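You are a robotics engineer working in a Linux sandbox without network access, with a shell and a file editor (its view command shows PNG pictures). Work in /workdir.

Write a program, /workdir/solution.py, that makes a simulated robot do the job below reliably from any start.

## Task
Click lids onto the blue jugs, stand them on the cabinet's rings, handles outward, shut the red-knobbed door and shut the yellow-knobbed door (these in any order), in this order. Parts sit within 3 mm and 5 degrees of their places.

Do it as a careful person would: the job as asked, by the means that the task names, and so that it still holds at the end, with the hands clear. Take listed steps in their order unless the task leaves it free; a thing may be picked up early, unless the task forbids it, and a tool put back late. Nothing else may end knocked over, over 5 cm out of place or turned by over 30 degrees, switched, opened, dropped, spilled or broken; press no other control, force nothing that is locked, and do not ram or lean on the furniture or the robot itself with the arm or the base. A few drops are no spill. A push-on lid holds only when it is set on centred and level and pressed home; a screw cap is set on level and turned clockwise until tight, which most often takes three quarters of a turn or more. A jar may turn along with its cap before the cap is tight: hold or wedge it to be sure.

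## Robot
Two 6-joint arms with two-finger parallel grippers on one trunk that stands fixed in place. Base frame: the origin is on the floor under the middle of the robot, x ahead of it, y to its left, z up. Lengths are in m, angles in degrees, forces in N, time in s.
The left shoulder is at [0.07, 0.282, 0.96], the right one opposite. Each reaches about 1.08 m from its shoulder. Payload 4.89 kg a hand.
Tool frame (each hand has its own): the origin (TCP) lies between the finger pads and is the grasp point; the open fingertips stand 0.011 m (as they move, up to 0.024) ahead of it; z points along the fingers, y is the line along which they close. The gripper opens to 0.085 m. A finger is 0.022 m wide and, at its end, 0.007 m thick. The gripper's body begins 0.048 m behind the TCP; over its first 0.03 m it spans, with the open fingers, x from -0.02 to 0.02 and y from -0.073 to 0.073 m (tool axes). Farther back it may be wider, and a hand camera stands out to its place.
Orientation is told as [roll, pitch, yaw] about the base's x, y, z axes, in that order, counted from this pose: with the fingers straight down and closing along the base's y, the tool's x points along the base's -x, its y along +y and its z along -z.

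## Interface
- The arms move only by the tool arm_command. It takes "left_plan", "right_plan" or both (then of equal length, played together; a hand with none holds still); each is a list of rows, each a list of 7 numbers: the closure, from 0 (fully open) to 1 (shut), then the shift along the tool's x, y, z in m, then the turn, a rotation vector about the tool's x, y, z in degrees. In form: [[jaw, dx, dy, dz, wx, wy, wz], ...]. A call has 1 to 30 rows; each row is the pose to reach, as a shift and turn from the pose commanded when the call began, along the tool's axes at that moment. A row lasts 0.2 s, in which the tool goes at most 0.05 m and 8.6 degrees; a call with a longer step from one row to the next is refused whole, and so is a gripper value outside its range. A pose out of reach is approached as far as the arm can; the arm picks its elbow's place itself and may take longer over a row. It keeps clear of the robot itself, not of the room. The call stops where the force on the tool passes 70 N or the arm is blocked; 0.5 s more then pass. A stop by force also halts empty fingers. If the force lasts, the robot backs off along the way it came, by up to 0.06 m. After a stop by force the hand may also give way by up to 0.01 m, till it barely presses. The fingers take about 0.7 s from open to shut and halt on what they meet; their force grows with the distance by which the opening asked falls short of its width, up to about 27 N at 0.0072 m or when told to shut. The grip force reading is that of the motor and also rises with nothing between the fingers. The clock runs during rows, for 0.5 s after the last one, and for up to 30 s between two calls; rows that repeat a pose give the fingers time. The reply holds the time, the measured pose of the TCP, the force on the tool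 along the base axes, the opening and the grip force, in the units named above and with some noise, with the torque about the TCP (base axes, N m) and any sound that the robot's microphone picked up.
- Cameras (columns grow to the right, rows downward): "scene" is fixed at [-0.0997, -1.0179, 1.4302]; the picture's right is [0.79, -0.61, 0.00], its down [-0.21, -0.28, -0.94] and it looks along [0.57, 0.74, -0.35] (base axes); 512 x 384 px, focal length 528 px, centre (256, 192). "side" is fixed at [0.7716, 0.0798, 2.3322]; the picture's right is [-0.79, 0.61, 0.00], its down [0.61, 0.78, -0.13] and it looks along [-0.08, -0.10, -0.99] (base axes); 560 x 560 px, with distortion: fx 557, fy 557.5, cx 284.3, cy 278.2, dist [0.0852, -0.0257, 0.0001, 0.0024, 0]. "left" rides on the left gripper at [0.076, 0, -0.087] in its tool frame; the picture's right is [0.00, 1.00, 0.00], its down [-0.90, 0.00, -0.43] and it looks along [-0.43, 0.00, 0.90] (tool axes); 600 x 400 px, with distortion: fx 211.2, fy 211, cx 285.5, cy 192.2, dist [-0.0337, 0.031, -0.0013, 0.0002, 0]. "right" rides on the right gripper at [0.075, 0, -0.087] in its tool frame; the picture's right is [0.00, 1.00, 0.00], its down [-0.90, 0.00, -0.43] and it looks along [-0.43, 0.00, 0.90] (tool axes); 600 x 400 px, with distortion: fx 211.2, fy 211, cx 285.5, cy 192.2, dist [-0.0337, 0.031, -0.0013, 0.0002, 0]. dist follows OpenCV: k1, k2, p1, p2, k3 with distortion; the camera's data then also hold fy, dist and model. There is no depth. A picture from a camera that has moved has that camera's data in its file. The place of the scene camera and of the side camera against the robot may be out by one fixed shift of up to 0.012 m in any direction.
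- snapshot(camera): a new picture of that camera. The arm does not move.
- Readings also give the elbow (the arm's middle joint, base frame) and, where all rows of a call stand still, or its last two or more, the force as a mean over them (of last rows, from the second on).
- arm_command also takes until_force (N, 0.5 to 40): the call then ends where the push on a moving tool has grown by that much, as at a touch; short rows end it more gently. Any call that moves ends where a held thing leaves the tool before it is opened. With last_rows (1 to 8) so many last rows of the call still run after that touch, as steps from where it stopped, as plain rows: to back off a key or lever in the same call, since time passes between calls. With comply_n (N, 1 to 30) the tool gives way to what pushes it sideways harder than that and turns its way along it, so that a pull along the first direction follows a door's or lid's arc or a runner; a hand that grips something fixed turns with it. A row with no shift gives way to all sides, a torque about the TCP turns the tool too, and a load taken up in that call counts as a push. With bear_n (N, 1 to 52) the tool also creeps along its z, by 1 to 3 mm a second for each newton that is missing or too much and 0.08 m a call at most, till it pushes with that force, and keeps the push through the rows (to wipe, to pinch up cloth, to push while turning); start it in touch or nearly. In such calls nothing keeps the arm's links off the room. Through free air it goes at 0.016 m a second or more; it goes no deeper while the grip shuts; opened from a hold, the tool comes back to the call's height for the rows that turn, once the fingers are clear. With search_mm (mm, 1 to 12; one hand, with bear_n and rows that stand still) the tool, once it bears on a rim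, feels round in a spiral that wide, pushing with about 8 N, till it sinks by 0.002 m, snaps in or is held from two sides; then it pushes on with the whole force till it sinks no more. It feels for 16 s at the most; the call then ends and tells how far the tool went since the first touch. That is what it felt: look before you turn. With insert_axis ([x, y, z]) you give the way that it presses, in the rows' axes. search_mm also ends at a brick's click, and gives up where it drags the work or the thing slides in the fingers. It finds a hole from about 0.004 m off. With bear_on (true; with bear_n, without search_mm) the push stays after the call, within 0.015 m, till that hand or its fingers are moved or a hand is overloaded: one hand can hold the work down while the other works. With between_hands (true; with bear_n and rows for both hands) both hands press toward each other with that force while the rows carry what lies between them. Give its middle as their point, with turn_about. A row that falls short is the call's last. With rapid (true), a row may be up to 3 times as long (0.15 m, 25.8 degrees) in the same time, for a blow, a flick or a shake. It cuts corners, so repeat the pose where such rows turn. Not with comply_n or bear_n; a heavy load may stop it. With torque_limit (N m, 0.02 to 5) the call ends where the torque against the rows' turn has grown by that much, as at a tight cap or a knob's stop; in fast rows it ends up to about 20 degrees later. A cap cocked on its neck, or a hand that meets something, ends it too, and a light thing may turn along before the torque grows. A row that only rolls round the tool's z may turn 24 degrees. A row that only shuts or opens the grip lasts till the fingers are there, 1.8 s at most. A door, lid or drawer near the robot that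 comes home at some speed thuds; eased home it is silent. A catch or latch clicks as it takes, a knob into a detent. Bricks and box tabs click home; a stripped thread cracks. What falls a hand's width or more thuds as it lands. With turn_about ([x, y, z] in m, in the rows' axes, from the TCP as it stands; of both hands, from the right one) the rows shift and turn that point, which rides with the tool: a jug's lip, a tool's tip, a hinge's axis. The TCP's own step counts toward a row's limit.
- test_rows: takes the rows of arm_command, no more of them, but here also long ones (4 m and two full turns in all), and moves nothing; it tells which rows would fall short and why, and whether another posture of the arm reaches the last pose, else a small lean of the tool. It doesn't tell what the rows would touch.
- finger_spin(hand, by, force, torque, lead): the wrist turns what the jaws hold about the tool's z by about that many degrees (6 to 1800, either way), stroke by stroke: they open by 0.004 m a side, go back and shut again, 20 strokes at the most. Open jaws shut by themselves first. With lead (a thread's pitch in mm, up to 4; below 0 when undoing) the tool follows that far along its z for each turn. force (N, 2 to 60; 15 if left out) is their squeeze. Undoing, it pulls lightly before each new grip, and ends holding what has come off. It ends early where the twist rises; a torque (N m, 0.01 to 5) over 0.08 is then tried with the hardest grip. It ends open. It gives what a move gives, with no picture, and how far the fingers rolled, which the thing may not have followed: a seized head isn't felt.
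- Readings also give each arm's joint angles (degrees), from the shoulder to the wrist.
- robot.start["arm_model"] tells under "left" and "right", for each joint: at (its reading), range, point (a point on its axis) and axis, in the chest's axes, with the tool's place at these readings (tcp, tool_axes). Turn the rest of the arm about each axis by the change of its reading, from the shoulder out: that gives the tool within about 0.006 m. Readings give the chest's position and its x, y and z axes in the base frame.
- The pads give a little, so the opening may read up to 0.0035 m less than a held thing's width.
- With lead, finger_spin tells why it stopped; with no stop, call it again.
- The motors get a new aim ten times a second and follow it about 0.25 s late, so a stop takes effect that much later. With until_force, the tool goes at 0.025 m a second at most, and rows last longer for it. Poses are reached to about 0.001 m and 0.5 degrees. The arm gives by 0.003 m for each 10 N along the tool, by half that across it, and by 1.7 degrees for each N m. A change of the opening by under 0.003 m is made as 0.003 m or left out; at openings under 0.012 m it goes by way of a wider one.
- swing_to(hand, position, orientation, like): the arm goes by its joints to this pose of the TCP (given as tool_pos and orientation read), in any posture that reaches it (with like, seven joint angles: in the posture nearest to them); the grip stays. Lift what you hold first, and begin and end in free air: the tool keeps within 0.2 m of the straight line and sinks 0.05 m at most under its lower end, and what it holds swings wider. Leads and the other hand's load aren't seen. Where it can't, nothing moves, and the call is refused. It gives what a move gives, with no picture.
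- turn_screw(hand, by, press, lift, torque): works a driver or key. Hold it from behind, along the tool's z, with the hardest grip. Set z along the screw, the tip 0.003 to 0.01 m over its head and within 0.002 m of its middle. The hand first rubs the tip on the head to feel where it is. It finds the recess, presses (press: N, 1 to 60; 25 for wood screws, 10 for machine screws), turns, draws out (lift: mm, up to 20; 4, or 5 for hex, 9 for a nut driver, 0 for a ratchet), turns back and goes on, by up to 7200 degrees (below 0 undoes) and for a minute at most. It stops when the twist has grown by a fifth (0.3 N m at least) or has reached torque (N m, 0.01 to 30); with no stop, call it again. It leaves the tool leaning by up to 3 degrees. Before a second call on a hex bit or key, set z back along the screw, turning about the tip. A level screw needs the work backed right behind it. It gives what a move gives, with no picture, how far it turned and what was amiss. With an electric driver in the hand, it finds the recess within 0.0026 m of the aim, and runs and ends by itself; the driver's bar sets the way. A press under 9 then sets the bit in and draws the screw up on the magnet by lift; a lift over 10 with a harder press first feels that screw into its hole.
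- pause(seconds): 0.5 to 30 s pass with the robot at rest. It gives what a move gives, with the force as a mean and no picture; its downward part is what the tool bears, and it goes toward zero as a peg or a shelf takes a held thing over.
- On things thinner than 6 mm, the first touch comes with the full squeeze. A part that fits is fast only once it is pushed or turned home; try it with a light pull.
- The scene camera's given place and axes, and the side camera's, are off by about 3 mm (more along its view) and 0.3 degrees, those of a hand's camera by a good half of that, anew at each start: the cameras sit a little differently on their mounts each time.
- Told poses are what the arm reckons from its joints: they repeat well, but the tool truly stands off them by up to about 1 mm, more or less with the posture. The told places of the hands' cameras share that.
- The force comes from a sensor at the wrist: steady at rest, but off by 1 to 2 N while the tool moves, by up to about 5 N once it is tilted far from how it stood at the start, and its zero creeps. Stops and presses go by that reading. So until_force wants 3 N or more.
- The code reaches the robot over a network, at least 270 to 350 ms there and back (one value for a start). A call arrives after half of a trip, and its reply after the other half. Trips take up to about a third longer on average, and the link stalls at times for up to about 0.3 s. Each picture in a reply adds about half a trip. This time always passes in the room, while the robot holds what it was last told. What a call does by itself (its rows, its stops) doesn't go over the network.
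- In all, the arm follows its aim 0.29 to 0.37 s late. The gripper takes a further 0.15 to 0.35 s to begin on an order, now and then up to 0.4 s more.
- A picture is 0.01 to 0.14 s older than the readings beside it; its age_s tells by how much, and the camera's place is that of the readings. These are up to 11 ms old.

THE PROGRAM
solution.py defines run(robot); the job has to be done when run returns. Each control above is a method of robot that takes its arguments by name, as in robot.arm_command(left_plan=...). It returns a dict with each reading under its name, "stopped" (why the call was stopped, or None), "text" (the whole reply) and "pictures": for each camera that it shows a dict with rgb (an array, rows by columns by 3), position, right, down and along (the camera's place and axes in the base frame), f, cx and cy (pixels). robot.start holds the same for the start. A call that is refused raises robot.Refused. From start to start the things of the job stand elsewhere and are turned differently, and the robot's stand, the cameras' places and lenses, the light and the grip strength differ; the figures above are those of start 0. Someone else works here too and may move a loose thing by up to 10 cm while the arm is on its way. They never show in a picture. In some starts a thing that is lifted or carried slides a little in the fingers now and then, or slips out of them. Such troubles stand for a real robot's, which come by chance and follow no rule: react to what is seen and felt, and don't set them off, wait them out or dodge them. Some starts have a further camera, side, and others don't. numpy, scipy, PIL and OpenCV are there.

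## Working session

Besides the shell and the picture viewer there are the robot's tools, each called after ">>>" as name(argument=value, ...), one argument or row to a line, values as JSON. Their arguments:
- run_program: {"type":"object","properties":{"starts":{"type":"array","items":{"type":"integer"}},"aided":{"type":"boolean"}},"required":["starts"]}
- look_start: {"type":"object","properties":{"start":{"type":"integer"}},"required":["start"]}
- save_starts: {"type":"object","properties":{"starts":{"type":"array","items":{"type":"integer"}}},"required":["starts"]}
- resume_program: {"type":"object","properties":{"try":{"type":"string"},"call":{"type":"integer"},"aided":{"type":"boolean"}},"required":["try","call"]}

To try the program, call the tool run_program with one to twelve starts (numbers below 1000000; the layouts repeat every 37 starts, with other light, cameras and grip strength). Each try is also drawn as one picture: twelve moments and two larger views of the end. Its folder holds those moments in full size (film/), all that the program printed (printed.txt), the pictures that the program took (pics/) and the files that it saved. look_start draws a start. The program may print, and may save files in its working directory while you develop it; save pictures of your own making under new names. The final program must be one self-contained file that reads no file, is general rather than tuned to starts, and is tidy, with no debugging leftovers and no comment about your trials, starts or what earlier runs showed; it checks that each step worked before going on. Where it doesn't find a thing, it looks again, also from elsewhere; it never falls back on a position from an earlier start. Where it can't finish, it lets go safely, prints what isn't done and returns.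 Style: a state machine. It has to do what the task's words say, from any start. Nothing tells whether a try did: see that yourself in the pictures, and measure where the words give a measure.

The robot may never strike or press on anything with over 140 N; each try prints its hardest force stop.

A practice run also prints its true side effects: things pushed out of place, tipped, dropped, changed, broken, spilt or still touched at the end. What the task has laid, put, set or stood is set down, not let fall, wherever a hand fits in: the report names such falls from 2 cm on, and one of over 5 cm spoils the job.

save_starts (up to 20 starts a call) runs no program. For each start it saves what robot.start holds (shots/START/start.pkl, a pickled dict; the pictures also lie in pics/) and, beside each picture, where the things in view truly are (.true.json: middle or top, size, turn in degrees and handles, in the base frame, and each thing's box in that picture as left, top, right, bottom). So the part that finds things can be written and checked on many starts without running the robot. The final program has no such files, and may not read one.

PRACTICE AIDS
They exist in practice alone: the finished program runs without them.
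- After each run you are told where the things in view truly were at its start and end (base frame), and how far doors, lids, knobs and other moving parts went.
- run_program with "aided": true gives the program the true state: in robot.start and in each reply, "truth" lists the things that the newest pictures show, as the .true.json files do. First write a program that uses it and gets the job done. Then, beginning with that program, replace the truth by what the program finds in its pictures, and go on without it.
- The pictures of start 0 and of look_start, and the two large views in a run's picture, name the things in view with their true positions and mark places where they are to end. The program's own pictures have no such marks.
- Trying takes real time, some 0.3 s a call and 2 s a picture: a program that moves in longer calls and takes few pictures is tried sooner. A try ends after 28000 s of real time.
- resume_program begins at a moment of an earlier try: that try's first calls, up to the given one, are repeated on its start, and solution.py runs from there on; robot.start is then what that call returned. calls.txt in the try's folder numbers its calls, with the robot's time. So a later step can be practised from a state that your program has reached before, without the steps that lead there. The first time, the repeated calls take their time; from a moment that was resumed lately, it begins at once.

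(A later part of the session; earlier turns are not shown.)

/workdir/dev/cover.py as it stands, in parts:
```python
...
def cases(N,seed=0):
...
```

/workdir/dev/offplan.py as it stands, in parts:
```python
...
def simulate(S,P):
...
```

```bash
cd /workdir/dev; cat p6_things.py; cat offplan.py cover.py truth.py summ.py
```

```text
# --------------------------------------------------------------------------- finding jugs and lids


def lathe(*profile):
    return np.concatenate([circle(radius, height) for radius, height in profile])


def mouth(radius, height):
    """A circle drawn out to a spout opposite the handle."""
    points = circle(1.0, 0.0, 72)
    off_spout = np.degrees(np.arccos(-points[:, 0]))
    return points * (radius + 0.0045 * np.maximum(1.0 - off_spout / 30.0, 0.0) ** 1.5)[:, None] + height * Z


def jug_parts():
    along = unit(np.gradient(HANDLE[:, :2], axis=0))
    corners = [(out * a, side * b) for a, b in ((0.5, 0.3), (0.225, 0.5)) for out in (1, -1) for side in (1, -1)]
    sections = [[(r + out * thick * up, side * wide, h - out * thick * ahead) for out, side in corners]
                for (r, h, thick, wide), (ahead, up) in zip(HANDLE, along)]
    return [lathe((JUG_FOOT_RADIUS, 0.0), (0.0366, 0.004), (0.0429, 0.12)),
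            np.r_[lathe((0.0429, 0.118), (0.0443, 0.121)), mouth(JUG_RIM_RADIUS, JUG_HEIGHT)],
            *(np.array(a + b) for a, b in zip(sections, sections[1:]))]


LID_SHAPE = Shape([lathe((LID_PLUG_RADIUS, 0.0), (LID_PLUG_RADIUS, 0.0205)),
                   lathe((LID_RADIUS, 0.0205), (LID_RADIUS, LID_FLANGE), (0.02, 0.03))], layered=True)
HANDLED_BODY = Shape(jug_parts())
OPEN_JUG_SHAPE = Shape(jug_parts(), [mouth(0.0444, JUG_HEIGHT - 0.0008)], haze=0.5)
LIDDED_JUG_SHAPE = Shape(jug_parts() + [LID_SHAPE.parts[1] + LID_SEAT * Z], haze=0.5)


def shape_of(thing):
    return LID_SHAPE if isinstance(thing, Lid) else LIDDED_JUG_SHAPE if thing.lidded else OPEN_JUG_SHAPE


def fit_resting(views, thing, screens, reaches=WIDE, spread=0.008):
    """Fits the pose of a thing that stands or lies about where it is thought to."""
    if tilt_of(thing.pose) > 1.0:
        middle = shift(*thing.middle)
        centred = inverse(middle) @ thing.pose
        return fit(views, shape_of(thing),
                   lambda values, _: middle @ nudge(values[:6]) @ centred @ nudge([0, 0, 0, 0, 0, values[6]]),
                   (spread, spread, 0.002, 0.02, 0.02, 0.1, 0.08), screens, reaches)
    found = fit(views, shape_of(thing), lambda values, _: slid(thing.pose, values),
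                (spread, spread, 0.0005, 1e-6 if isinstance(thing, Lid) else 0.1), screens, reaches)
    shows_handle = np.sum(found.points[:, 0] > 0.06) >= 6
    found.pose = slid(thing.pose, found.values * [1, 1, 0, shows_handle])
    return found


def fit_again(views, thing, screens):
    """Fits a resting thing close to its known pose, or farther off where that is clearly better."""
    close, far = (fit_resting(views, thing, screens, reaches) for reaches in (NARROW, WIDE))
    return far if far.support > close.support + 0.02 else close


def fit_held(view, thing, screens):
    """Fits the pose of a thing in the fingers, in which it may have slid down or swung."""
    twist, swing, swings = (0.004, 0.004, ()) if isinstance(thing, Lid) else (0.015, 0.06, (10.0, -10.0))

    def attempt(reaches, slide, swing, sunk=0.0, swung=0.0):
        held = turn(Y, swung) @ inverse(view.tool) @ thing.pose
        return fit([view], shape_of(thing),
                   lambda values, _: shift(z=values[6] - sunk) @ view.tool @ nudge(values[:6]) @ held,
                   (0.0007, 0.001, 0.0007, twist, swing, twist, slide), screens, reaches)

    slips = [(sunk, 0.0) for sunk in (0.0, 0.006, 0.012)] + [(0.002, swung) for swung in swings]
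    still = max((attempt(reaches, 0.0005, 0.004) for reaches in (NARROW, WIDE)), key=lambda found: found.support)
    slipped = max((attempt(WIDE, 0.004, swing, *slip) for slip in slips), key=lambda found: found.support)
    return slipped if slipped.support > still.support + 0.08 else still


def handle_turn(views, jug, scene, screens):
    """By how much a supposed jug is to be turned about its axis for its handle to lie on blue."""
    turns, merits = np.arange(0.0, 360.0, 12.0), []
    for degrees in turns:
        turned = replace(jug, pose=jug.pose @ turn(Z, degrees))
        merit = 0.0 if scene.has_room_for(turned) else -np.inf
        for view in views if merit == 0.0 else ():
            points, normals, _ = HANDLED_BODY.outline(view, turned.pose)
            seen = (points[:, 0] > 0.052) & view.sees(apply(turned.pose, points), screens)
            pixels, across = view.project(apply(turned.pose, points[seen])), normals[seen]
            falls = view.sample(view.blue, pixels - 1.5 * across) - view.sample(view.blue, pixels + 3.0 * across)
            merit += np.sum(np.clip(falls, -0.1, 0.1) - 0.01)
        merits.append(merit)
    return turns[np.argmax(merits)]


def blue_spots(views, scene, window, height, templates, count):
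    """The places in a window of the cabinet's plan where, at a height over the board, the pairs of
    points of a template lie inside and outside something blue; each with its template's number."""
    step, margin = 0.005, 22
    (left, right), (front, back) = window
    plan = np.mgrid[left - margin * step:right + margin * step:step,
                    front - margin * step:back + margin * step:step, 0:1][..., 0]
    points = apply(scene.cabinet, np.moveaxis(plan, 0, -1)) + height * Z
    screens = scene.screens()
    maps = np.float32([np.where(view.sees(points, screens), view.sample(view.blue, view.project(points)), np.nan)
                       for view in views])

    def offset(point):
        i, j = np.round(np.divide(point[:2], step)).astype(int) + margin
        return maps[:, i:maps.shape[1] - 2 * margin + i, j:maps.shape[2] - 2 * margin + j]

    votes = []
    for inner, outer in templates:
        total, seen = 0.0, len(inner) / 2
        for a, b in zip(inner, outer):
            fall = np.clip(offset(a) - offset(b), -0.1, 0.1)
            total, seen = total + np.nansum(fall, axis=0), seen + np.isfinite(fall).sum(axis=0)
        votes.append(total / seen)
    best = np.max(votes, axis=0)
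    peaks = np.argwhere((best == ndimage.maximum_filter(best, 11)) & (best > 0.025))
    peaks = peaks[np.argsort(-best[tuple(peaks.T)])[:count]]
    return zip(points[tuple(peaks.T + margin)], np.argmax(votes, axis=0)[tuple(peaks.T)])


def guesses(views, scene):
    """Supposed things that would explain the blue spots on the table, and in and on the cabinet."""
    discs = [(circle(0.039, 0.0, 24), circle(0.055, 0.0, 24))]
    border = np.array([(x, y, 0.0) for x in (-1.0, -0.5, 0.0, 0.5, 1.0) for y in (-1.0, 0.0, 1.0)
                       if abs(x) == 1.0 or y])
    outer = border * [0.06, 0.06, 0.0] + 0.04 * X * border * (border[:, 1:2] == 0.0)
    headings = np.arange(0, 180, 15)
    oblongs = [[apply(turn(Z, heading), points) for points in (border * [0.06, 0.028, 0.0], outer)]
               for heading in headings]
    table = (-0.85, 0.85), (TABLE_EDGE - 0.03, 0.3)
    cabinet = (-CABINET_HALF_WIDTH, CABINET_HALF_WIDTH), (0.0, CABINET_DEPTH)
    for window, level, count in ((table, -BOARD_THICKNESS / 3, 7), (cabinet, CABINET_FLOOR, 3),
                                 (cabinet, CABINET_HEIGHT, 1)):

        def places(height, templates):
            for (x, y, z), k in blue_spots(views, scene, window, level + height, templates, count):
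                top = scene.top_under((x, y, z), 0.03) if window is table else z - height
                yield x, y, top, headings[k] + heading_of(scene.cabinet[:3, 0])

        yield from (Lid(standing(*place)) for place in places(LID_FLANGE, discs))
        yield from (Jug(standing(*place)) for place in places(JUG_HEIGHT + 0.003, discs))
        for way in ('left', 'on handle'):
            for *point, heading in places(LYING_WAYS[way][0], oblongs):
                yield from (Jug(lying(*point, heading + back, way)) for back in (0, 180))


def shows_lid(views, pose, screens):
    """Whether the views show the deep blue of a lid where one at that pose would be."""
    points = apply(pose, circle(0.025, LID_FLANGE, 12))
    blues = np.concatenate([np.zeros(2)] + [view.sample(view.blue, view.project(points[view.sees(points, screens)]))
                                            for view in views])
    return np.median(blues) > 0.28


def tab_turn(views, pose, screens):
    """By how much the tab of a lid is turned from the x axis of its pose."""
    turns = np.arange(-90.0, 90.0, 3.0)
    frames = np.array([pose @ turn(Z, degrees) for degrees in turns])
    merits = np.zeros(len(turns))
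    for view in views:
        eye = inverse(frames) @ view.camera[:, 3]
        ends = np.array([[(-0.013, y, 0.0455), (0.013, y, 0.0455)] for y in (-0.006, 0.006)]
                        + [[(-0.015, 0.006, 0.029), (0.015, 0.006, 0.029)], [(0.016, -0.005, 0.029), (0.016, 0.005, 0.029)]])
        for (a, b), count in zip(ends, (8, 8, 9, 3)):
            facing = np.c_[np.sign(eye[:, :2]), np.ones(len(turns))][:, None]
            points = apply(frames, np.linspace(a, b, count) * facing)
            pixels = view.project(points)
            across = 1.2 * unit(pixels[:, -1:] - pixels[:, :1])[..., ::-1] * [1.0, -1.0]
            steps = (view.sample(view.light, pixels + across) - view.sample(view.light, pixels - across))
            merits += count * np.sqrt(abs(np.mean(steps * view.sees(points, screens), axis=1)))
    return turns[ndimage.gaussian_filter1d(merits, 1.0, mode='wrap').argmax()]


def door_angle(views, scene, colour):
    """How far a door stands open, by its knob; None if the views don't show the knob."""
    angles = np.arange(-3.0, DOOR_STOP + 3.0, 0.5)
    knobs = np.array([apply(scene.door_frame(colour, angle), KNOB) for angle in angles])
    merits = np.zeros(len(angles))
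    for view in views:
        tint = view.colours[colour]
        size = view.focal[0] * KNOB_RADIUS / np.linalg.norm(knobs - view.camera[:3, 3], axis=1)
        inner, outer = (view.sample(tint, view.project(knobs)[:, None]
                                    + size[:, None, None] * circle(radius, 0.0, 12)[:, :2]) for radius in (0.45, 1.9))
        merits += np.maximum(inner.mean(axis=1) - np.percentile(outer, 75, axis=1) - 0.02, 0.0) * view.sees(knobs)
    best = merits.argmax()
    near = (abs(angles - angles[best]) < 6.0) * np.maximum(merits - merits[best] / 2, 0.0)
    return float(np.clip(near @ angles / near.sum(), 0.0, DOOR_STOP)) if merits[best] > 0.08 else None


def nearest_views(views, thing, screens):
    showing = [view for view in views if view.sees(thing.middle + circle(0.04, 0.0, 6), screens).mean() > 0.4]
    return sorted(showing, key=lambda view: np.linalg.norm(view.camera[:3, 3] - thing.middle))[:4]


def merit_of(found):
    return found.support * min(1.0, found.count / 80)


def sightings(views, scene):
    """The jugs and lids that the views may show, each with its merit."""
    screens = scene.screens()
    for thing in guesses(views, scene):
        near = nearest_views(views, thing, screens)
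        found = fit_resting(near, thing, screens)
        if isinstance(thing, Jug) and merit_of(found) > 0.2:
            pose = found.pose @ turn(Z, handle_turn(near, Jug(found.pose), scene, screens))
            found, tab = max(((fit_resting(near, Jug(pose, tab), screens), tab) for tab in (None, 0.0)),
                             key=lambda pair: merit_of(pair[0]))
            found = fit_again(near, Jug(found.pose, tab), screens)
        thing.pose = found.pose
        if merit_of(found) > 0.4 and scene.has_room_for(thing):
            lid = thing.pose if isinstance(thing, Lid) else thing.pose @ thing.seat()
            if shows_lid(near, lid, screens):
                thing.turn_tab(tab_turn(near, lid, screens))
            elif isinstance(thing, Lid):
                continue
            yield merit_of(found), thing


def take_stock(views, scene, remembered):
    """Puts the jugs and lids that the views show into the scene, with what is remembered of them."""
    scene.jugs, scene.lids = [], []
    candidates = list(sightings(views, scene))
    for thing in remembered:
        screens = Scene(scene.cabinet, scene.doors, [other for other in remembered if other is not thing]).screens()
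        found = fit_again(nearest_views(views, thing, screens), thing, screens)
        if merit_of(found) > 0.45 and scene.rests(thing) and not thing.missed:
            thing.pose = found.pose
            candidates.append((merit_of(found) + 0.1, thing))
    for _, thing in sorted(candidates, key=lambda candidate: -candidate[0]):
        kind = scene.jugs if isinstance(thing, Jug) else scene.lids
        if len(kind) < JUG_COUNT and all(np.linalg.norm((thing.middle - other.middle) * [1.0, 1.0, 0.4]) > 0.07
                                         for other in scene.jugs + scene.lids):
            kind.append(thing)
    lost = [thing for thing in remembered if isinstance(thing, Jug) and thing not in scene.jugs]
    lid_came_off = len(scene.lids) > JUG_COUNT - sum(getattr(thing, 'clicked', False) for thing in remembered)
    for jug in scene.jugs:
        if jug not in remembered and lost:
            old = min(lost, key=lambda old: np.linalg.norm(old.middle - jug.middle) + (old.lidded != jug.lidded))
            lost.remove(old)
            jug.failures, jug.clicked = old.failures, old.clicked and (jug.lidded or not lid_came_off)
            if jug.clicked and not (jug.lidded and jug.upright):
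                jug.tab = old.tab
        if not jug.clicked:
            jug.tab, screens = None, scene.screens((jug,))
            near, seat = nearest_views(views, jug, screens), jug.pose @ jug.seat()
            if jug.upright and shows_lid(near, seat, screens):
                scene.lids.append(Lid(seat @ turn(Z, tab_turn(near, seat, screens))))


def ring_as_seen(view, scene, ring):
    """The pose of a jug on a ring, by the rings that this view shows."""
    found = fit([view], RINGS, lambda values, _: slid(scene.cabinet, values), (0.001, 0.001, 0.0003, 0.002),
                scene.screens(), NEAR)
    return found.pose @ inverse(scene.cabinet) @ ring if found.support > 0.4 else ring


def foot_offset(view, ring):
    """Where a jug's foot stands in the frame of its ring, by the gap that shows between the foot
    and the ring's line; None if the view doesn't show that."""
    radii, gaps = np.arange(0.025, 0.052, 0.0004), np.arange(0.0, 0.0125, 0.0002)
    line = RING_RADIUS + np.arange(-0.003, 0.0031, 0.0002)[:, None, None]
    foot, inner, outer = line - gaps[:, None], line - RING_LINE / 2, line + RING_LINE / 2
    centred_gap, blur = RING_RADIUS - JUG_FOOT_RADIUS + 0.0006, 1.1
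    offsets = np.mgrid[-0.005:0.0051:0.0001, -0.005:0.0051:0.0001].reshape(2, -1).T
    misfits = []
    for way in circle(1.0, 0.0, 90)[np.arange(-16, 17)]:
        points = apply(ring, way * radii[:, None])
        if not view.sees(points).all():
            continue
        pixels = view.project(points)
        beside = view.project(apply(ring, way * radii[0] + 0.001 * np.cross(Z, way)))
        width = blur * np.ptp(radii) / abs(np.linalg.det([pixels[-1] - pixels[0], unit(beside - pixels[0])]))
        body, band_start, band_end = (special.ndtr((edge - radii) / width)
                                      for edge in (foot, np.maximum(inner, foot), outer))
        model = np.stack([np.ones_like(body), band_end - band_start, body], -1)
        profile = view.sample(view.blue, pixels)
        shares = profile @ model
        blues = np.linalg.solve(np.swapaxes(model, -1, -2) @ model + 1e-6 * np.eye(3), shares[..., None])[..., 0]
        errors = (profile @ profile - np.sum(blues * shares, -1) * (blues[..., 1:] >= 0.0).all(-1)).min(axis=0)
        misfits.append(np.interp(centred_gap - offsets @ way[:2], gaps, np.log(errors / errors.min())))
    misfit = np.mean(misfits, axis=0) if len(misfits) >= 15 else np.ones(1)
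    return offsets[misfit.argmin()] if misfit.min() < 0.7 else None
from lib import *
import sys,time
class H:
    def __init__(s,side,st):
        s.side=side; s.kinematics=Kinematics(st['arm_model'][side],shift(*st['chest position'])); sg=1 if side=='left' else -1
        s.park=s.pose=hand_pose(s.kinematics.base+[0.36,0.14*sg,0.24],sg*15)
def desc(S,m):
    if m is None: return 'NONE'
    t=m.target; l=S.local(t[:3,3]); tool=m.thing.pose@m.grasp.tool
    if m.onto is not None: return '%s-LID%.0f'%(m.hand.side[0],180-tilt_of(tool))
    if S.inside(t[:3,3]): return '%s-RING%.0f'%(m.hand.side[0],180-tilt_of(tool))
    return '%s-%s%s%.0f>%.0f(%.2f,%.2f%s)'%(m.hand.side[0],'L'*isinstance(m.thing,Lid),m.grasp.kind,180-tilt_of(tool),180-tilt_of(t@m.grasp.tool),l[0],l[1],'' if tilt_of(t)<30 else ',lie')
def setup(n):
    s,T=load(n); S=truth_scene(T); hands=[H('left',s),H('right',s)]
    return S,Planner(S,hands,trunk_solids(shift(*s['chest position']),[h.kinematics for h in hands]))
def simulate(S,P):
    out=[]
    for it in range(16):
        if all(j.placed for j in S.jugs): return out,True
        m=P.next_move() or (out.append('CLEAR') or P.clearing_move()); out.append(desc(S,m))
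        if m is None: break
        if m.onto is not None:
            S.lids.remove(m.thing); m.onto.tab=heading_of((inverse(m.onto.pose)@m.target)[:3,0]); m.onto.clicked=True
        else:
            m.thing.left.append(m.thing.pose)
            if isinstance(m.thing,Jug): m.thing.placed=bool(S.inside(m.target[:3,3]))
            m.thing.pose=m.target
    return out,False
if __name__=='__main__':
  for n in map(int,sys.argv[1:]):
    S,P=setup(n); t=time.time(); out,ok=simulate(S,P)
    print(n,'OK' if ok else 'FAIL',len(out),'%.0fs'%(time.time()-t),*out,flush=True)
from offplan import *
def random_lying(S,rng,lidded):
    while True:
        u,v=rng.uniform(-0.6,0.6),rng.uniform(-0.17,0.2)
        p=apply(S.cabinet,(u,v,0)); j=Jug(lying(p[0],p[1],S.top_under(p,0.03),rng.uniform(-180,180),rng.choice(['left','right'])),rng.uniform(-90,90) if lidded else None,lidded)
        sp=moved(j.pose,j.spheres())
        if clearance_of(sp[None,:,:3],sp[:,3],[s for s in S.solids() if not s.support])[0]>0: return j,u,v
def cases(N,seed=0):
    rng=np.random.default_rng(seed)
    for k in range(N):
        n=k%37; S,P=setup(n); lidded=bool(rng.random()<0.75)
        S.jugs.pop(rng.integers(3))
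        if lidded:
            S.lids=[]
            free=list(rng.permutation(3))
            for j in S.jugs:
                j.tab=rng.uniform(-90,90); j.clicked=True
                if rng.random()<0.5 or not j.upright: j.pose=S.ring(free.pop()); j.placed=True
        j,u,v=random_lying(S,rng,lidded); S.jugs.append(j)
        yield n,S,P,j,u,v
if __name__=='__main__':
    R=[]
    for n,S,P,j,u,v in cases(int(sys.argv[1])):
        G=grasps_of(j); kinds=set()
        for h in P.hands: kinds|={g.kind for g,p in zip(G,P.prices(h,j,G,j.pose)[0]) if p<np.inf}
        d=min(np.linalg.norm((j.middle-h.kinematics.base)[:2]) for h in P.hands)
        zone='inside' if S.inside(j.middle) else 'front' if abs(u)<0.24 else 'far' if d>0.9 else 'left' if u<0 else 'right'
        R.append((zone,j.lidded,kinds))
    for z in ('left','front','inside','right','far'):
        for l in (False,True):
            r=[k for a,b,k in R if a==z and b==l]
            if r: print(z,'lidded' if l else 'open',len(r),'any %.0f%%'%(100*np.mean([bool(k) for k in r])),dict(Counter(x for k in r for x in k)))
def truth_jug(t):
    c=np.array(t['centre']); hp=np.array(t['handles'][0])
    if t['tilt']<30:
        h=t['yaw']-90; a=c-0.0178*turn(Z,h)[:3,0]
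        return standing(a[0],a[1],round(c[2]-0.0735,4)-0.0005,h)
    best=None
    for side in LYING_WAYS:
        for h in t['yaw']-90+np.arange(-20,20,0.5):
            P=lying(0,0,0.71,h,side); cc=apply(P,[0.0178,0,0.0735]); hh=apply(P,[0.0805,0,0.093])
            e=np.linalg.norm(((hh-cc)-(hp-c)))+0.001*max(0,abs(wrap(h-(t['yaw']-90)))-15)
            if best is None or e<best[0]: best=(e,shift(*(c-cc)[:2])@P,side,h,cc[2],hh[2])
    return best[1]
def truth_scene(T):
    D={t['name']:t for t in T}
    r=np.array(D['red-knobbed door']['pivot']);y=np.array(D['yellow-knobbed door']['pivot'])
    S=Scene(standing(*((r+y)/2),round(heading_of(y-r))))
    S.doors={'red':D['red-knobbed door']['now'],'yellow':D['yellow-knobbed door']['now']}
    S.jugs=[Jug(truth_jug(t)) for t in T if t['name']=='small blue jug']
    S.lids=[Lid(standing(*t['centre'][:2],t['centre'][2]-0.023,t['yaw']+90)) for t in T if t['name']=='blue lid']
    return S
from rlib import *
import re
np.set_printoptions(precision=1, suppress=True, linewidth=200)
for run in sorted(sum([glob.glob('/workdir/runs/'+a+'*') for a in sys.argv[1:]],[])):
    if not os.path.exists(run+'/log.txt'): print(run,'no log'); continue
    L=open(run+'/log.txt').read().splitlines(); name=run.split('/')[-1]
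    pecks=sum(bool(re.match(r'\s+feel left 2\d',l)) for l in L); sup=[float(m.group(1)) for l in L if (m:=re.search(r'(?:held #\d+ \w+ sup |/)(0\.\d\d) cnt',l))]
    slips=[l.split()[1] for l in L if l.strip().startswith('held') and (m:=re.search(r'moved \[(.*?)\] ([\d.]+)deg',l)) and (np.linalg.norm(np.fromstring(m.group(1),sep=' '))>3.5)]
    print(name,L[-1],'pecks',pecks,'minsup',sorted(sup)[:2],'slips',len(slips),open(run+'/printed.txt').read()[-300:].replace('\n',' | '))
    for k,l in enumerate(L):
        if 'CRASH' in l or 'TIME CAP' in l or ('stop=' in l and 'touch' not in l and 'stop=None' not in l) or 'thud' in l: print('   ',l.strip()[:200])
    D=pickle.load(open(run+'/dump.pkl','rb')); I=[d for d in D if d['state']=='inspect' and d['truth']]
    if I:
        T=[t for d in D for t in d['truth'] or []]; P={t['name'][0]:np.array(t['pivot']) for t in T if 'knobbed' in t['name']}
        cab=[t for t in T if t['name']=='jug cabinet']; C=standing(*(P['r']+P['y'])/2,round(heading_of(P['y']-P['r'])))
        if cab: C[:2,3]=(C[:2,3]+np.array(cab[0]['centre'][:2])-0.0785*C[:2,1])/2
        out=[]
        for t in I[-1]['truth']:
            if t['name']=='small blue jug':
                l=apply(inverse(C),truth_jug(t)[:3,3])[:2]; e=min(l-RING_SPOTS,key=np.linalg.norm)*1000; out.append('%s %.0fdeg'%(e,wrap(t['yaw']-heading_of(C[:3,0]))))
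        print('    final',' '.join(out))
```

```bash
cd /workdir/runs; grep -h "stop=" 018_*/log.txt 017_*/log.txt | grep -v "touch" | grep -v "stop=None" | cut -c1-260 | head -30; echo; grep -h "TROUBLE" 018_*/log.txt 017_*/log.txt | sort | uniq -c; for r in 018_start*; do echo $r $(tail -1 $r/log.txt); done
```

```text
      #52 r stop='stopped in row 9 (right hand): the held thing left the tool; the commanded pose is now the measured one' F=[-0.3 -0.4 -0.1] w=0.0000 ['heard: thud'] [608.6 -12.5 988.8]
      #288 r stop='stopped in row 13 (right hand): the held thing left the tool; the commanded pose is now the measured one' F=[ 1.7 -1.7  0. ] w=0.0000 ['heard: thud'] [ 846.9 -366.3 1045.4]
      #285 r stop='stopped in row 5 (right hand): the held thing left the tool; the commanded pose is now the measured one' F=[-0.1  2.  -0.8] w=0.0000 [] [458.7 253.  885.6]
      #53 r stop='stopped in row 13 (right hand): the held thing left the tool; the commanded pose is now the measured one' F=[ 0.  -0.1  0.4] w=0.0000 ['heard: thud'] [ 716.5 -187.7 1072.1]

      1 TROUBLE approach a jug is not where it was
      2 TROUBLE approach a lid is not where it was
      2 TROUBLE carry the right arm was stopped: stopped in row 13 (right hand): the held thing left the tool; the commanded pose is now the measured one
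      1 TROUBLE carry the right arm was stopped: stopped in row 9 (right hand): the held thing left the tool; the commanded pose is now the measured one
      3 TROUBLE choose no move is left that would help
      1 TROUBLE take a jug is not where it was
      1 TROUBLE take a lid is not where it was
      3 TROUBLE take the fingers did not close on the thing
      3 TROUBLE take the fingers met something on their way in
      1 TROUBLE take the right arm was stopped: stopped in row 5 (right hand): the held thing left the tool; the commanded pose is now the measured one
018_start75 END {'move': 14, 'trouble': 8, 'seat': 1, 'stuck': 6} real=1510
018_start78 END {'move': 10, 'trouble': 1, 'seat': 1, 'slide': 1} real=1261
018_start79 END {'move': 10, 'seat': 1, 'slide': 1} real=1056
018_start80 END {'move': 10, 'trouble': 1, 'seat': 1, 'slide': 1} real=1444
018_start81 END {'move': 10, 'trouble': 1, 'seat': 1, 'slide': 0} real=1152
018_start82 END {'move': 15, 'seat': 1, 'slide': 1, 'trouble': 5} real=1538
018_start83 END {'move': 9, 'seat': 1, 'slide': 0} real=1292
018_start84 END {'move': 9, 'seat': 1, 'slide': 1} real=1293
018_start85 END {'move': 11, 'trouble': 1, 'seat': 1, 'slide': 1} real=1204
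018_start86 END {'move': 8, 'seat': 1, 'slide': 1} real=1241
018_start88 END {'move': 9, 'seat': 1, 'slide': 1} real=1354
018_start89 END {'move': 9, 'seat': 1, 'slide': 1} real=1034
```

```bash
cd /workdir/dev; cat p5_vision.py
```

```text
# ------------------------------------------------------------------------------------------ seeing


class View:
    """A picture of a hand camera, with the hand's state when it was taken."""

    def __init__(self, picture, hand):
        self.hand, self.tool = hand, hand.pose
        self.told = camera_pose(picture)
        self.focal = np.array([picture['f'], picture.get('fy', picture['f'])])
        self.centre = np.array([picture['cx'], picture['cy']])
        self.distortion = picture.get('dist', np.zeros(5))
        self.free = self.past_gripper(picture['rgb'].shape[:2], hand.width)
        rgb = cv2.GaussianBlur(picture['rgb'].astype(np.float32), (0, 0), 0.7)
        red, green, blue = cv2.split(rgb / colour_cast(rgb[self.free > 0.0]))
        total = red + green + blue + 30.0
        self.blue = (green + blue - 2.0 * red) / total
        self.crisp = (green + blue - 2.0 * red) / cv2.GaussianBlur(total, (0, 0), 5.0)
        self.colours = {'red': (red - green) / total, 'yellow': (green - blue) / total}
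        self.light = np.log(total)

    @property
    def camera(self):
        return self.told @ self.hand.mount

    def project(self, points):
        return self.pixels(apply(inverse(self.camera), points))

    def pixels(self, points):
        """Where points in the camera's frame lie in the picture."""
        x, y = np.clip(np.moveaxis(points[..., :2] / np.maximum(points[..., 2:], 1e-3), -1, 0), -2.0, 2.0)
        k1, k2, p1, p2, k3 = self.distortion
        square = x * x + y * y
        radial = np.maximum(1.0 + square * (k1 + square * (k2 + square * k3)), 0.8)
        return self.centre + self.focal * np.stack([
            x * radial + 2.0 * p1 * x * y + p2 * (square + 2.0 * x * x),
            y * radial + 2.0 * p2 * x * y + p1 * (square + 2.0 * y * y)], -1)

    def past_gripper(self, size, opening):
        """1 where the picture shows the room, 0 where the gripper is in the way."""
        free = np.zeros(size, np.float32)
        free[3:-3, 3:-3] = 1.0
        for part in gripper_parts(opening):
            corners = self.pixels(apply(inverse(self.camera) @ self.tool, part))
            cv2.fillConvexPoly(free, cv2.convexHull(corners.round().astype(np.int32)), 0.0)
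        return cv2.erode(free, np.ones((9, 9), np.uint8))

    @staticmethod
    def sample(image, pixels):
        return ndimage.map_coordinates(image, [pixels[..., 1], pixels[..., 0]], order=1)

    def sees(self, points, screens=()):
        """Which of the points are in the picture and hidden by neither the gripper nor the screens."""
        return (self.sample(self.free, self.project(points)) > 0.99) & ~hidden(self.camera[:3, 3], points, screens)

    def edges(self, pixels, normals, lines, reach):
        """How far along each normal, within reach pixels, the blue ends or (lines) peaks, and how sharply."""
        steps = np.arange(-reach - 3.0, reach + 3.1, 0.5)
        profile = self.sample(self.blue if reach > 2.0 else self.crisp,
                              pixels[:, None] + steps[:, None] * normals[:, None])
        fall = np.where(lines[:, None], profile[:, 5:-5] - (profile[:, :-10] + profile[:, 10:]) / 2,
                        profile[:, 3:-7] - profile[:, 7:-3])
        steps = steps[5:-5]
        peaks = (fall[:, 1:-1] >= fall[:, :-2]) & (fall[:, 1:-1] > fall[:, 2:])
        merit = peaks * np.sqrt(np.maximum(fall[:, 1:-1], 0.0)) * np.exp(-0.5 * (steps[1:-1] / reach) ** 2)
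        rows, best = np.arange(len(pixels)), merit.argmax(axis=1) + 1
        before, peak, after = (fall[rows, best + k] for k in (-1, 0, 1))
        fine = np.clip((after - before) / np.maximum(4.0 * peak - 2.0 * (before + after), 1e-9), -0.5, 0.5)
        return steps[best] + 0.5 * fine, peak * (merit.max(axis=1) > 0.0)


def colour_cast(colours):
    """The tint of the nearly grey ones among the colours."""
    tints = colours / (colours.mean(axis=1, keepdims=True) + 1.0)
    return np.median(tints[np.ptp(tints, axis=1) <= max(0.25, np.ptp(tints, axis=1).min())], axis=0) + 1e-6


def camera_pose(picture):
    pose = np.eye(4)
    pose[:3] = np.transpose([picture[key] for key in ('right', 'down', 'along', 'position')])
    return pose


def gripper_parts(opening):
    """Convex point sets that cover what a hand's camera sees of its gripper."""
    half, tip = opening / 2, tip_reach(opening)
    elbow = np.interp(opening, [0.0, 0.045, FULL_OPENING], [0.056, 0.061, 0.063])
    sections = [(0.010, half, half + 0.0075, tip), (0.009, half, half + 0.012, tip - 0.027),
                (0.009, half, half + 0.027, tip - 0.05), (0.011, 0.0, elbow + 0.008, tip - 0.096)]
    rings = [[(x, y, z) for x in (-wide, wide) for y in (inner, outer)] for wide, inner, outer, z in sections]
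    fingers = [np.array(a + b) * [1, side, 1] for a, b in zip(rings, rings[1:]) for side in (1, -1)]
    return fingers + [np.array(list(itertools.product((-0.02, 0.03), (-0.04, 0.04), (-0.048, -0.09))))]


def hidden(eye, points, screens):
    """Which of the points have one of the solids between them and the eye."""
    blocked = np.zeros(np.shape(points)[:-1], bool)
    for solid in screens:
        half = np.add(solid.half, [0.9 * solid.radius, 0.9 * solid.radius, 0.0])
        origin = apply(inverse(solid.pose), eye)
        ray = apply(inverse(solid.pose), points) - origin + 1e-12
        near, far = (-half - origin) / ray, (half - origin) / ray
        enters, leaves = np.minimum(near, far).max(axis=-1), np.maximum(near, far).min(axis=-1)
        blocked |= (enters < leaves) & (leaves > 0.0) & (leaves < 1.0)
    return blocked


@dataclass
class Shape:
    """What a thing looks like: convex parts that give its silhouette, and closed thin lines."""
    parts: list
    lines: list = ()
    haze: float = 0.1  # by how many pixels the whole silhouette may look too wide or too narrow
    layered: bool = False  # whether a part shows its edge in front of the parts before it

    def outline(self, view, pose):
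        """Points of the silhouette and the lines in the thing's frame, their outward normals in
        the picture, and which of them belong to lines."""
        seen = inverse(view.camera) @ pose
        hulls = []
        for part in self.parts:
            pixels = view.pixels(apply(seen, part))
            order = cv2.convexHull(pixels.astype(np.float32), returnPoints=False)[:, 0]
            hulls.append((part[order], pixels[order], outward(pixels[order], 0)))
        lines = [view.pixels(apply(seen, line)) for line in self.lines]
        pieces = [(line, outward(pixels, 1), np.ones(len(line), bool)) for line, pixels in zip(self.lines, lines)]
        for k, (corners, pixels, normals) in enumerate(hulls):
            ends = np.cumsum(np.linalg.norm(np.roll(pixels, -1, 0) - pixels, axis=1) + 1e-9)
            along = np.arange(1.0, ends[-1], max(2.5, ends[-1] / 150))
            side = np.searchsorted(ends, along)
            left = ((ends[side] - along) / np.diff(ends, prepend=0.0)[side])[:, None]
            points = left * corners[side] + (1.0 - left) * np.roll(corners, -1, 0)[side]
            probes = view.pixels(apply(seen, points))
            clear = np.ones(len(points), bool)
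            for _, other, other_normals in hulls[:0 if self.layered else k] + hulls[k + 1:]:
                for ahead in (0.5, 3.0):
                    beyond = (probes + ahead * normals[side]) @ other_normals.T - np.sum(other * other_normals, 1)
                    clear &= beyond.max(axis=1, initial=-1.0) > 0.0
            for line in lines:
                clear &= np.linalg.norm(probes[:, None] - line, axis=2).min(axis=1) > 3.0
            pieces.append((points[clear], normals[side][clear], np.zeros(clear.sum(), bool)))
        return [np.concatenate(piece) for piece in zip(*pieces)]


def outward(corners, back):
    """The normals of a convex polygon's sides (back 0) or at its corners (back 1)."""
    normals = unit((np.roll(corners, -1, 0) - np.roll(corners, back, 0))[:, ::-1] * [1.0, -1.0])
    return normals * np.sign(np.sum(normals * (corners - corners.mean(axis=0))))


@dataclass
class Fit:
    pose: np.ndarray
    values: np.ndarray
    support: float  # the share of the outline in view that lies on an edge
    points: np.ndarray  # of the outline in view, in the thing's frame

    @property
    def count(self):
        return len(self.points)


# How many pixels from the outline the rounds of a fit look for edges.
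WIDE, NEAR, NARROW = (8.0, 5.0, 3.0, 2.0, 2.0), (3.0, 2.0, 2.0), (2.0, 2.0, 2.0)


def fit(views, shape, pose_of, spread, screens=(), reaches=WIDE):
    """Finds the values, expected to lie within their spread, for which the shape at
    pose_of(values, view) has its outline on the edges in the views."""
    spread, values = np.array(spread), np.zeros(len(spread))
    for reach in reaches:
        rows = []
        for view in views:
            pose = pose_of(values, view)
            points, normals, lines = shape.outline(view, pose)
            seen = view.sees(apply(pose, points), screens)
            if seen.sum() >= 5:
                points, normals, lines = points[seen], normals[seen], lines[seen]
                pixels = view.project(apply(pose, points))
                slopes = [100.0 * np.sum((view.project(apply(pose_of(values + step, view), points)) - pixels)
                                         * normals, 1) for step in np.diag(spread) / 100.0]
                rows.append((*view.edges(pixels, normals, lines, reach),
                             np.transpose([*slopes, shape.haze * ~lines]), points))
        if not rows:
            return Fit(pose_of(values, None), values, 0.0, np.zeros((0, 3)))
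        offsets, strengths, slopes, points = (np.concatenate(column) for column in zip(*rows))
        misses = offsets
        for scale in np.linspace(reach, reach / 3.0, 6):
            weights = np.clip(strengths / 0.06, 0.0, 1.0) ** 2 / (1.0 + (misses / scale) ** 2) ** 2 * 2.0 / reach
            step = np.linalg.solve((slopes.T * weights) @ slopes + np.eye(len(values) + 1),
                                   (slopes.T * weights) @ offsets - np.r_[values / spread, 0.0])
            misses = offsets - slopes @ step
        values = values + step[:-1] * spread
    on_edge = np.clip(strengths / 0.04, 0.0, 1.0) * np.exp(-0.5 * (misses / 0.9) ** 2)
    return Fit(pose_of(values, None), values, float(on_edge.mean()), points)


def slid(pose, values):
    """A pose after a shift in x, y, z and a turn (rad) about the upright through its origin."""
    return shift(*pose[:3, 3] + values[:3]) @ nudge([0, 0, 0, 0, 0, values[3]]) @ shift(*-pose[:3, 3]) @ pose


RINGS = Shape([], [circle(RING_RADIUS, CABINET_FLOOR) + (x, y, 0.0) for x, y in RING_SPOTS])


def ring_filter(radius, step, width):
    """Weights that respond to a thin circle on a grid."""
    reach = int((radius + 4 * width) / step)
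    across = (np.hypot(*np.mgrid[-reach:reach + 1, -reach:reach + 1]) * step - radius) / width
    on, beside = np.exp(-across ** 2 / 2), np.exp(-(abs(across) - 2.5) ** 2 / 2)
    return on / on.sum() - beside / beside.sum()


def find_cabinet(views):
    """The cabinet's pose, from the row of rings on its floor; None if the views don't show it."""
    step, corner = 0.004, np.array([0.35, -0.65])
    grid = corner + np.moveaxis(np.mgrid[:230, :325], 0, -1) * step
    lines = [cv2.morphologyEx(view.blue, cv2.MORPH_TOPHAT, np.ones((7, 7))).clip(0.0, 0.12) * view.free
             for view in views]
    headings = np.arange(0.0, 180.0, 1.0)
    row = np.stack([np.cos(np.radians(headings)), np.sin(np.radians(headings))]) * RING_SPOTS[2, 0] / step
    guesses = []
    for height in np.arange(0.55, 0.9, 0.01):
        points = np.dstack([grid, np.full(grid.shape[:2], height)])
        votes = sum(view.sample(line, view.project(points)) for view, line in zip(views, lines))
        votes = cv2.filter2D(votes, -1, ring_filter(RING_RADIUS, step, step))
        peaks = np.argwhere(votes == ndimage.maximum_filter(votes, 9))
        for peak in peaks[np.argsort(-votes[tuple(peaks.T)])[:8]]:
            three = np.array([ndimage.map_coordinates(votes, peak[:, None] + k * row, order=1) for k in (-1, 0, 1)])
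            merit = three.min(axis=0) + three.mean(axis=0)
            pose = standing(*corner + peak * step, height, headings[merit.argmax()])
            if pose[:2, 1] @ pose[:2, 3] < 0.0:
                pose = pose @ turn(Z, 180.0)
            guesses.append((merit.max(), pose @ shift(0.0, -RING_SPOTS[1, 1], -CABINET_FLOOR)))
    fits = [fit(views, RINGS, lambda values, _, pose=pose: slid(pose, values), (0.01, 0.01, 0.01, 0.03),
                Scene(pose).walls(), NEAR)
            for _, pose in sorted(guesses, key=lambda guess: -guess[0])[:4]]
    best = max(fits, key=lambda found: found.support * found.count)
    return best.pose if best.support > 0.5 and best.count > 100 else None


def calibrate(views, scene, hands):
    """Fits the cabinet's pose and how each camera sits on its mount to views of the rings."""
    def pose_of(values, view):
        pose = slid(scene.cabinet, values)
        if view is None:
            return pose
        first = 4 + 6 * hands.index(view.hand)
        return view.camera @ inverse(view.camera @ nudge(values[first:first + 6])) @ pose

    found = fit(views, RINGS, pose_of, [0.01, 0.01, 0.01, 0.03] + ([0.0008] * 3 + [0.0013] * 3) * len(hands),
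                scene.screens(), (5.0, 3.0, 2.0, 2.0))
    scene.cabinet = found.pose
    for hand, values in zip(hands, found.values[4:].reshape(-1, 6)):
        hand.mount = hand.mount @ nudge(values)
    return found
```

```bash
cd /workdir/dev; cat ed.py; cat > cover2.py <<'EOF'
from cover import *
N,part,parts=map(int,sys.argv[1:4]); only=set(map(int,sys.argv[4:]))
for k,(n,S,P,j,u,v) in enumerate(cases(N)):
    if k%parts!=part or (only and k not in only): continue
    if not j.lidded and not only: continue
    t=time.time(); d=min(np.linalg.norm((j.middle-h.kinematics.base)[:2]) for h in P.hands)
    for o in S.jugs:
        if o is not j and not o.placed: S.jugs=[x for x in S.jugs if x is not o] if False else S.jugs
    out,ok=simulate(S,P)
    print(k,'L%d'%n,'(%.2f,%.2f) d%.2f'%(u,v,d),'OK' if ok else 'FAIL',len(out),'%.0fs'%(time.time()-t),*out,flush=True)
EOF
export OMP_NUM_THREADS=1; (timeout 560 python3 cover2.py 40 0 2 > c0.txt 2>&1 &) ; timeout 560 python3 cover2.py 40 1 2 > c1.txt 2>&1; sleep 2; sort -n c0.txt c1.txt
```

```text
def sub(f, a, b, n=1):
    s = open(f).read(); assert s.count(a) == n, (f, a, s.count(a)); open(f, 'w').write(s.replace(a, b))
def between_marks(f, a, b, new):
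    s = open(f).read(); i = s.index(a); j = s.index(b, i); open(f, 'w').write(s[:i] + new + s[j:])
0 L0 (-0.60,0.15) d0.41 OK 4 142s l-handle40>40(-0.00,-0.09) r-RING65 l-tab66>40(-0.11,-0.09) r-RING65
2 L2 (-0.50,0.14) d0.44 OK 5 20s l-tab15>15(-0.11,-0.09) r-RING65 r-RING55 l-tab68>28(-0.11,-0.09) r-RING65
3 L3 (-0.54,-0.02) d0.36 OK 2 17s r-tab77>15(-0.37,-0.13) r-RING65
4 L4 (-0.46,0.10) d0.46 OK 4 29s l-tab0>0(-0.11,-0.08) r-RING65 l-tab73>15(-0.37,0.08) r-RING65
8 L8 (-0.52,-0.04) d0.36 OK 6 96s l-tab0>0(-0.11,-0.09) r-RING65 l-tab0>0(-0.30,0.01) r-RING65 r-flat26>75(-0.11,-0.09) r-RING65
9 L9 (0.06,0.05) d0.87 OK 5 25s r-tab0>0(-0.11,-0.08) r-RING65 r-body66>66(-0.26,-0.04,lie) l-tab77>15(-0.11,-0.08) r-RING65
10 L10 (0.24,0.18) d1.06 FAIL 2 7s CLEAR NONE
11 L11 (-0.28,0.15) d0.58 OK 2 24s l-tab65>28(-0.37,0.08) r-RING65
13 L13 (0.09,-0.10) d0.81 OK 5 11s r-tab28>28(-0.11,-0.08) r-RING65 r-flat30>105(0.37,-0.12) r-tab15>15(0.11,-0.08) r-RING65
15 L15 (0.35,-0.14) d0.87 OK 6 217s r-tab0>0(-0.37,0.08) r-RING65 r-RING65 r-body50>50(-0.55,-0.15,lie) l-tab72>28(-0.49,0.01) r-RING65
16 L16 (0.38,0.05) d0.78 OK 2 21s r-body18>68(-0.37,-0.12) l-RING65
18 L18 (-0.11,-0.17) d0.58 OK 2 1s r-flat30>105(-0.00,-0.09) r-RING65
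19 L19 (0.57,0.02) d1.14 FAIL 6 89s l-handle10>10(0.00,-0.08) r-RING65 r-tab0>0(-0.11,-0.08) r-RING65 CLEAR NONE
21 L21 (0.39,0.16) d1.13 FAIL 4 14s r-tab15>15(0.11,-0.09) r-RING65 CLEAR NONE
22 L22 (0.11,-0.12) d0.75 OK 4 52s r-tab0>0(-0.11,-0.09) r-RING65 r-flat35>60(0.00,-0.09) r-RING65
24 L24 (-0.36,0.02) d0.48 OK 4 13s r-tab28>28(0.11,-0.09) r-RING65 l-flat46>45(-0.11,-0.09) r-RING65
26 L26 (-0.58,0.04) d0.78 OK 4 96s l-shelve65>65(-0.37,0.08) l-RING65 l-flat35>60(-0.37,-0.06) r-RING65
27 L27 (-0.50,-0.04) d0.31 OK 6 84s r-tab15>15(-0.11,-0.08) r-RING65 l-tab0>0(-0.11,-0.08) r-RING65 l-body66>68(-0.49,-0.06) r-RING65
28 L28 (0.53,-0.13) d0.93 OK 2 3s r-tab86>0(0.11,-0.09) r-RING65
33 L33 (0.52,-0.03) d1.04 OK 4 10s r-tab15>15(0.11,-0.08) r-RING65 r-flat35>60(0.00,-0.08) r-RING65
34 L34 (-0.46,0.02) d0.74 OK 4 14s l-tab0>0(-0.00,-0.08) r-RING65 l-tab74>15(-0.11,-0.09) r-RING65
35 L35 (0.45,0.18) d1.10 FAIL 4 10s l-tab0>0(-0.11,-0.08) r-RING65 CLEAR NONE
36 L36 (0.33,0.14) d1.03 FAIL 6 21s r-tab15>15(0.11,-0.09) r-RING65 r-tab0>0(-0.11,-0.09) r-RING65 CLEAR NONE
37 L0 (-0.11,-0.06) d0.64 OK 3 6s r-RING55 r-flat46>45(-0.11,-0.09) r-RING65
39 L2 (-0.10,-0.03) d0.66 OK 4 12s r-RING65 r-flat30>105(0.37,-0.13) r-tab0>0(0.11,-0.09) r-RING65
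```

```bash
cd /workdir/runs; grep -h "^APPROACH" 01[0-8]_*/log.txt | awk '{print $6,$7}' | sort | uniq -c; grep -h -A22 "^APPROACH.* body" 01[0-8]_*/log.txt | grep -E "APPROACH|held|TROUBLE" | cut -c1-220 | head -30; echo; grep -h "^APPROACH.* flat" 01[78]_*/log.txt | cut -c1-200 | head -20
```

```text
      3 Jug body
      9 Jug flat
     12 Jug handle
     12 Jug rim
    111 Jug shelve
     64 Jug tab
     94 Lid tab
APPROACH #395 t=927 real=1235 left Jug body 46>24 (-0.30,-0.26)>(-0.32,-0.15) lie c6.7
    held #409 Jug sup 0.36 cnt 58 w 0.0772 moved [-0.8  0.2 -1.2] 0.6deg err [-19.7  24.8  -6.6] [-77.9 108.8 -25.3] dyaw 16 tilt 85/86
    held #411 Jug sup 0.63 cnt 54 w 0.0772 moved [1.7 0.3 0.9] 0.3deg err [-21.7  21.3   5.1] [-95.7  93.1  22.1] dyaw 15 tilt 85/86
APPROACH #419 t=988 real=1292 left Jug flat 36>35 (-0.31,-0.15)>(-0.32,-0.07) lie c6.3
TROUBLE take the fingers met something on their way in
APPROACH #448 t=1051 real=1366 left Jug body 14>4 (-0.31,-0.15)>(-0.25,0.08) lie c7.1
TROUBLE take a jug is not where it was
APPROACH #481 t=1140 real=1454 left Jug body 5>4 (-0.31,-0.15)>(-0.32,-0.01) lie c7.9
    held #494 Jug sup 0.96 cnt 51 w 0.0769 moved [ 0.5 -0.5  3.6] 1.5deg err [-0.6 -0.5 -0.6] [ 0.  -0.9 -1.1] dyaw 2 tilt 86/87
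    held #497 Jug sup 0.94 cnt 57 w 0.0763 moved [-0.2 -0.1  3.4] 3.9deg err [ 0.2 -1.3 -0.3] [-0.6 -0.7 -0.9] dyaw 2 tilt 89/90

APPROACH #107 t=257 real=297 right Jug flat 29>105 (0.48,-0.04)>(0.37,-0.13)  c5.1
APPROACH #106 t=244 real=293 right Jug flat 35>35 (0.43,-0.06)>(0.00,-0.09)  c3.4
APPROACH #329 t=748 real=1021 left Jug flat 41>35 (-0.30,-0.25)>(-0.32,-0.15) lie c4.8
APPROACH #361 t=835 real=1140 right Jug flat 35>24 (-0.30,-0.26)>(-0.32,-0.15) lie c5.2
APPROACH #419 t=988 real=1292 left Jug flat 36>35 (-0.31,-0.15)>(-0.32,-0.07) lie c6.3
```

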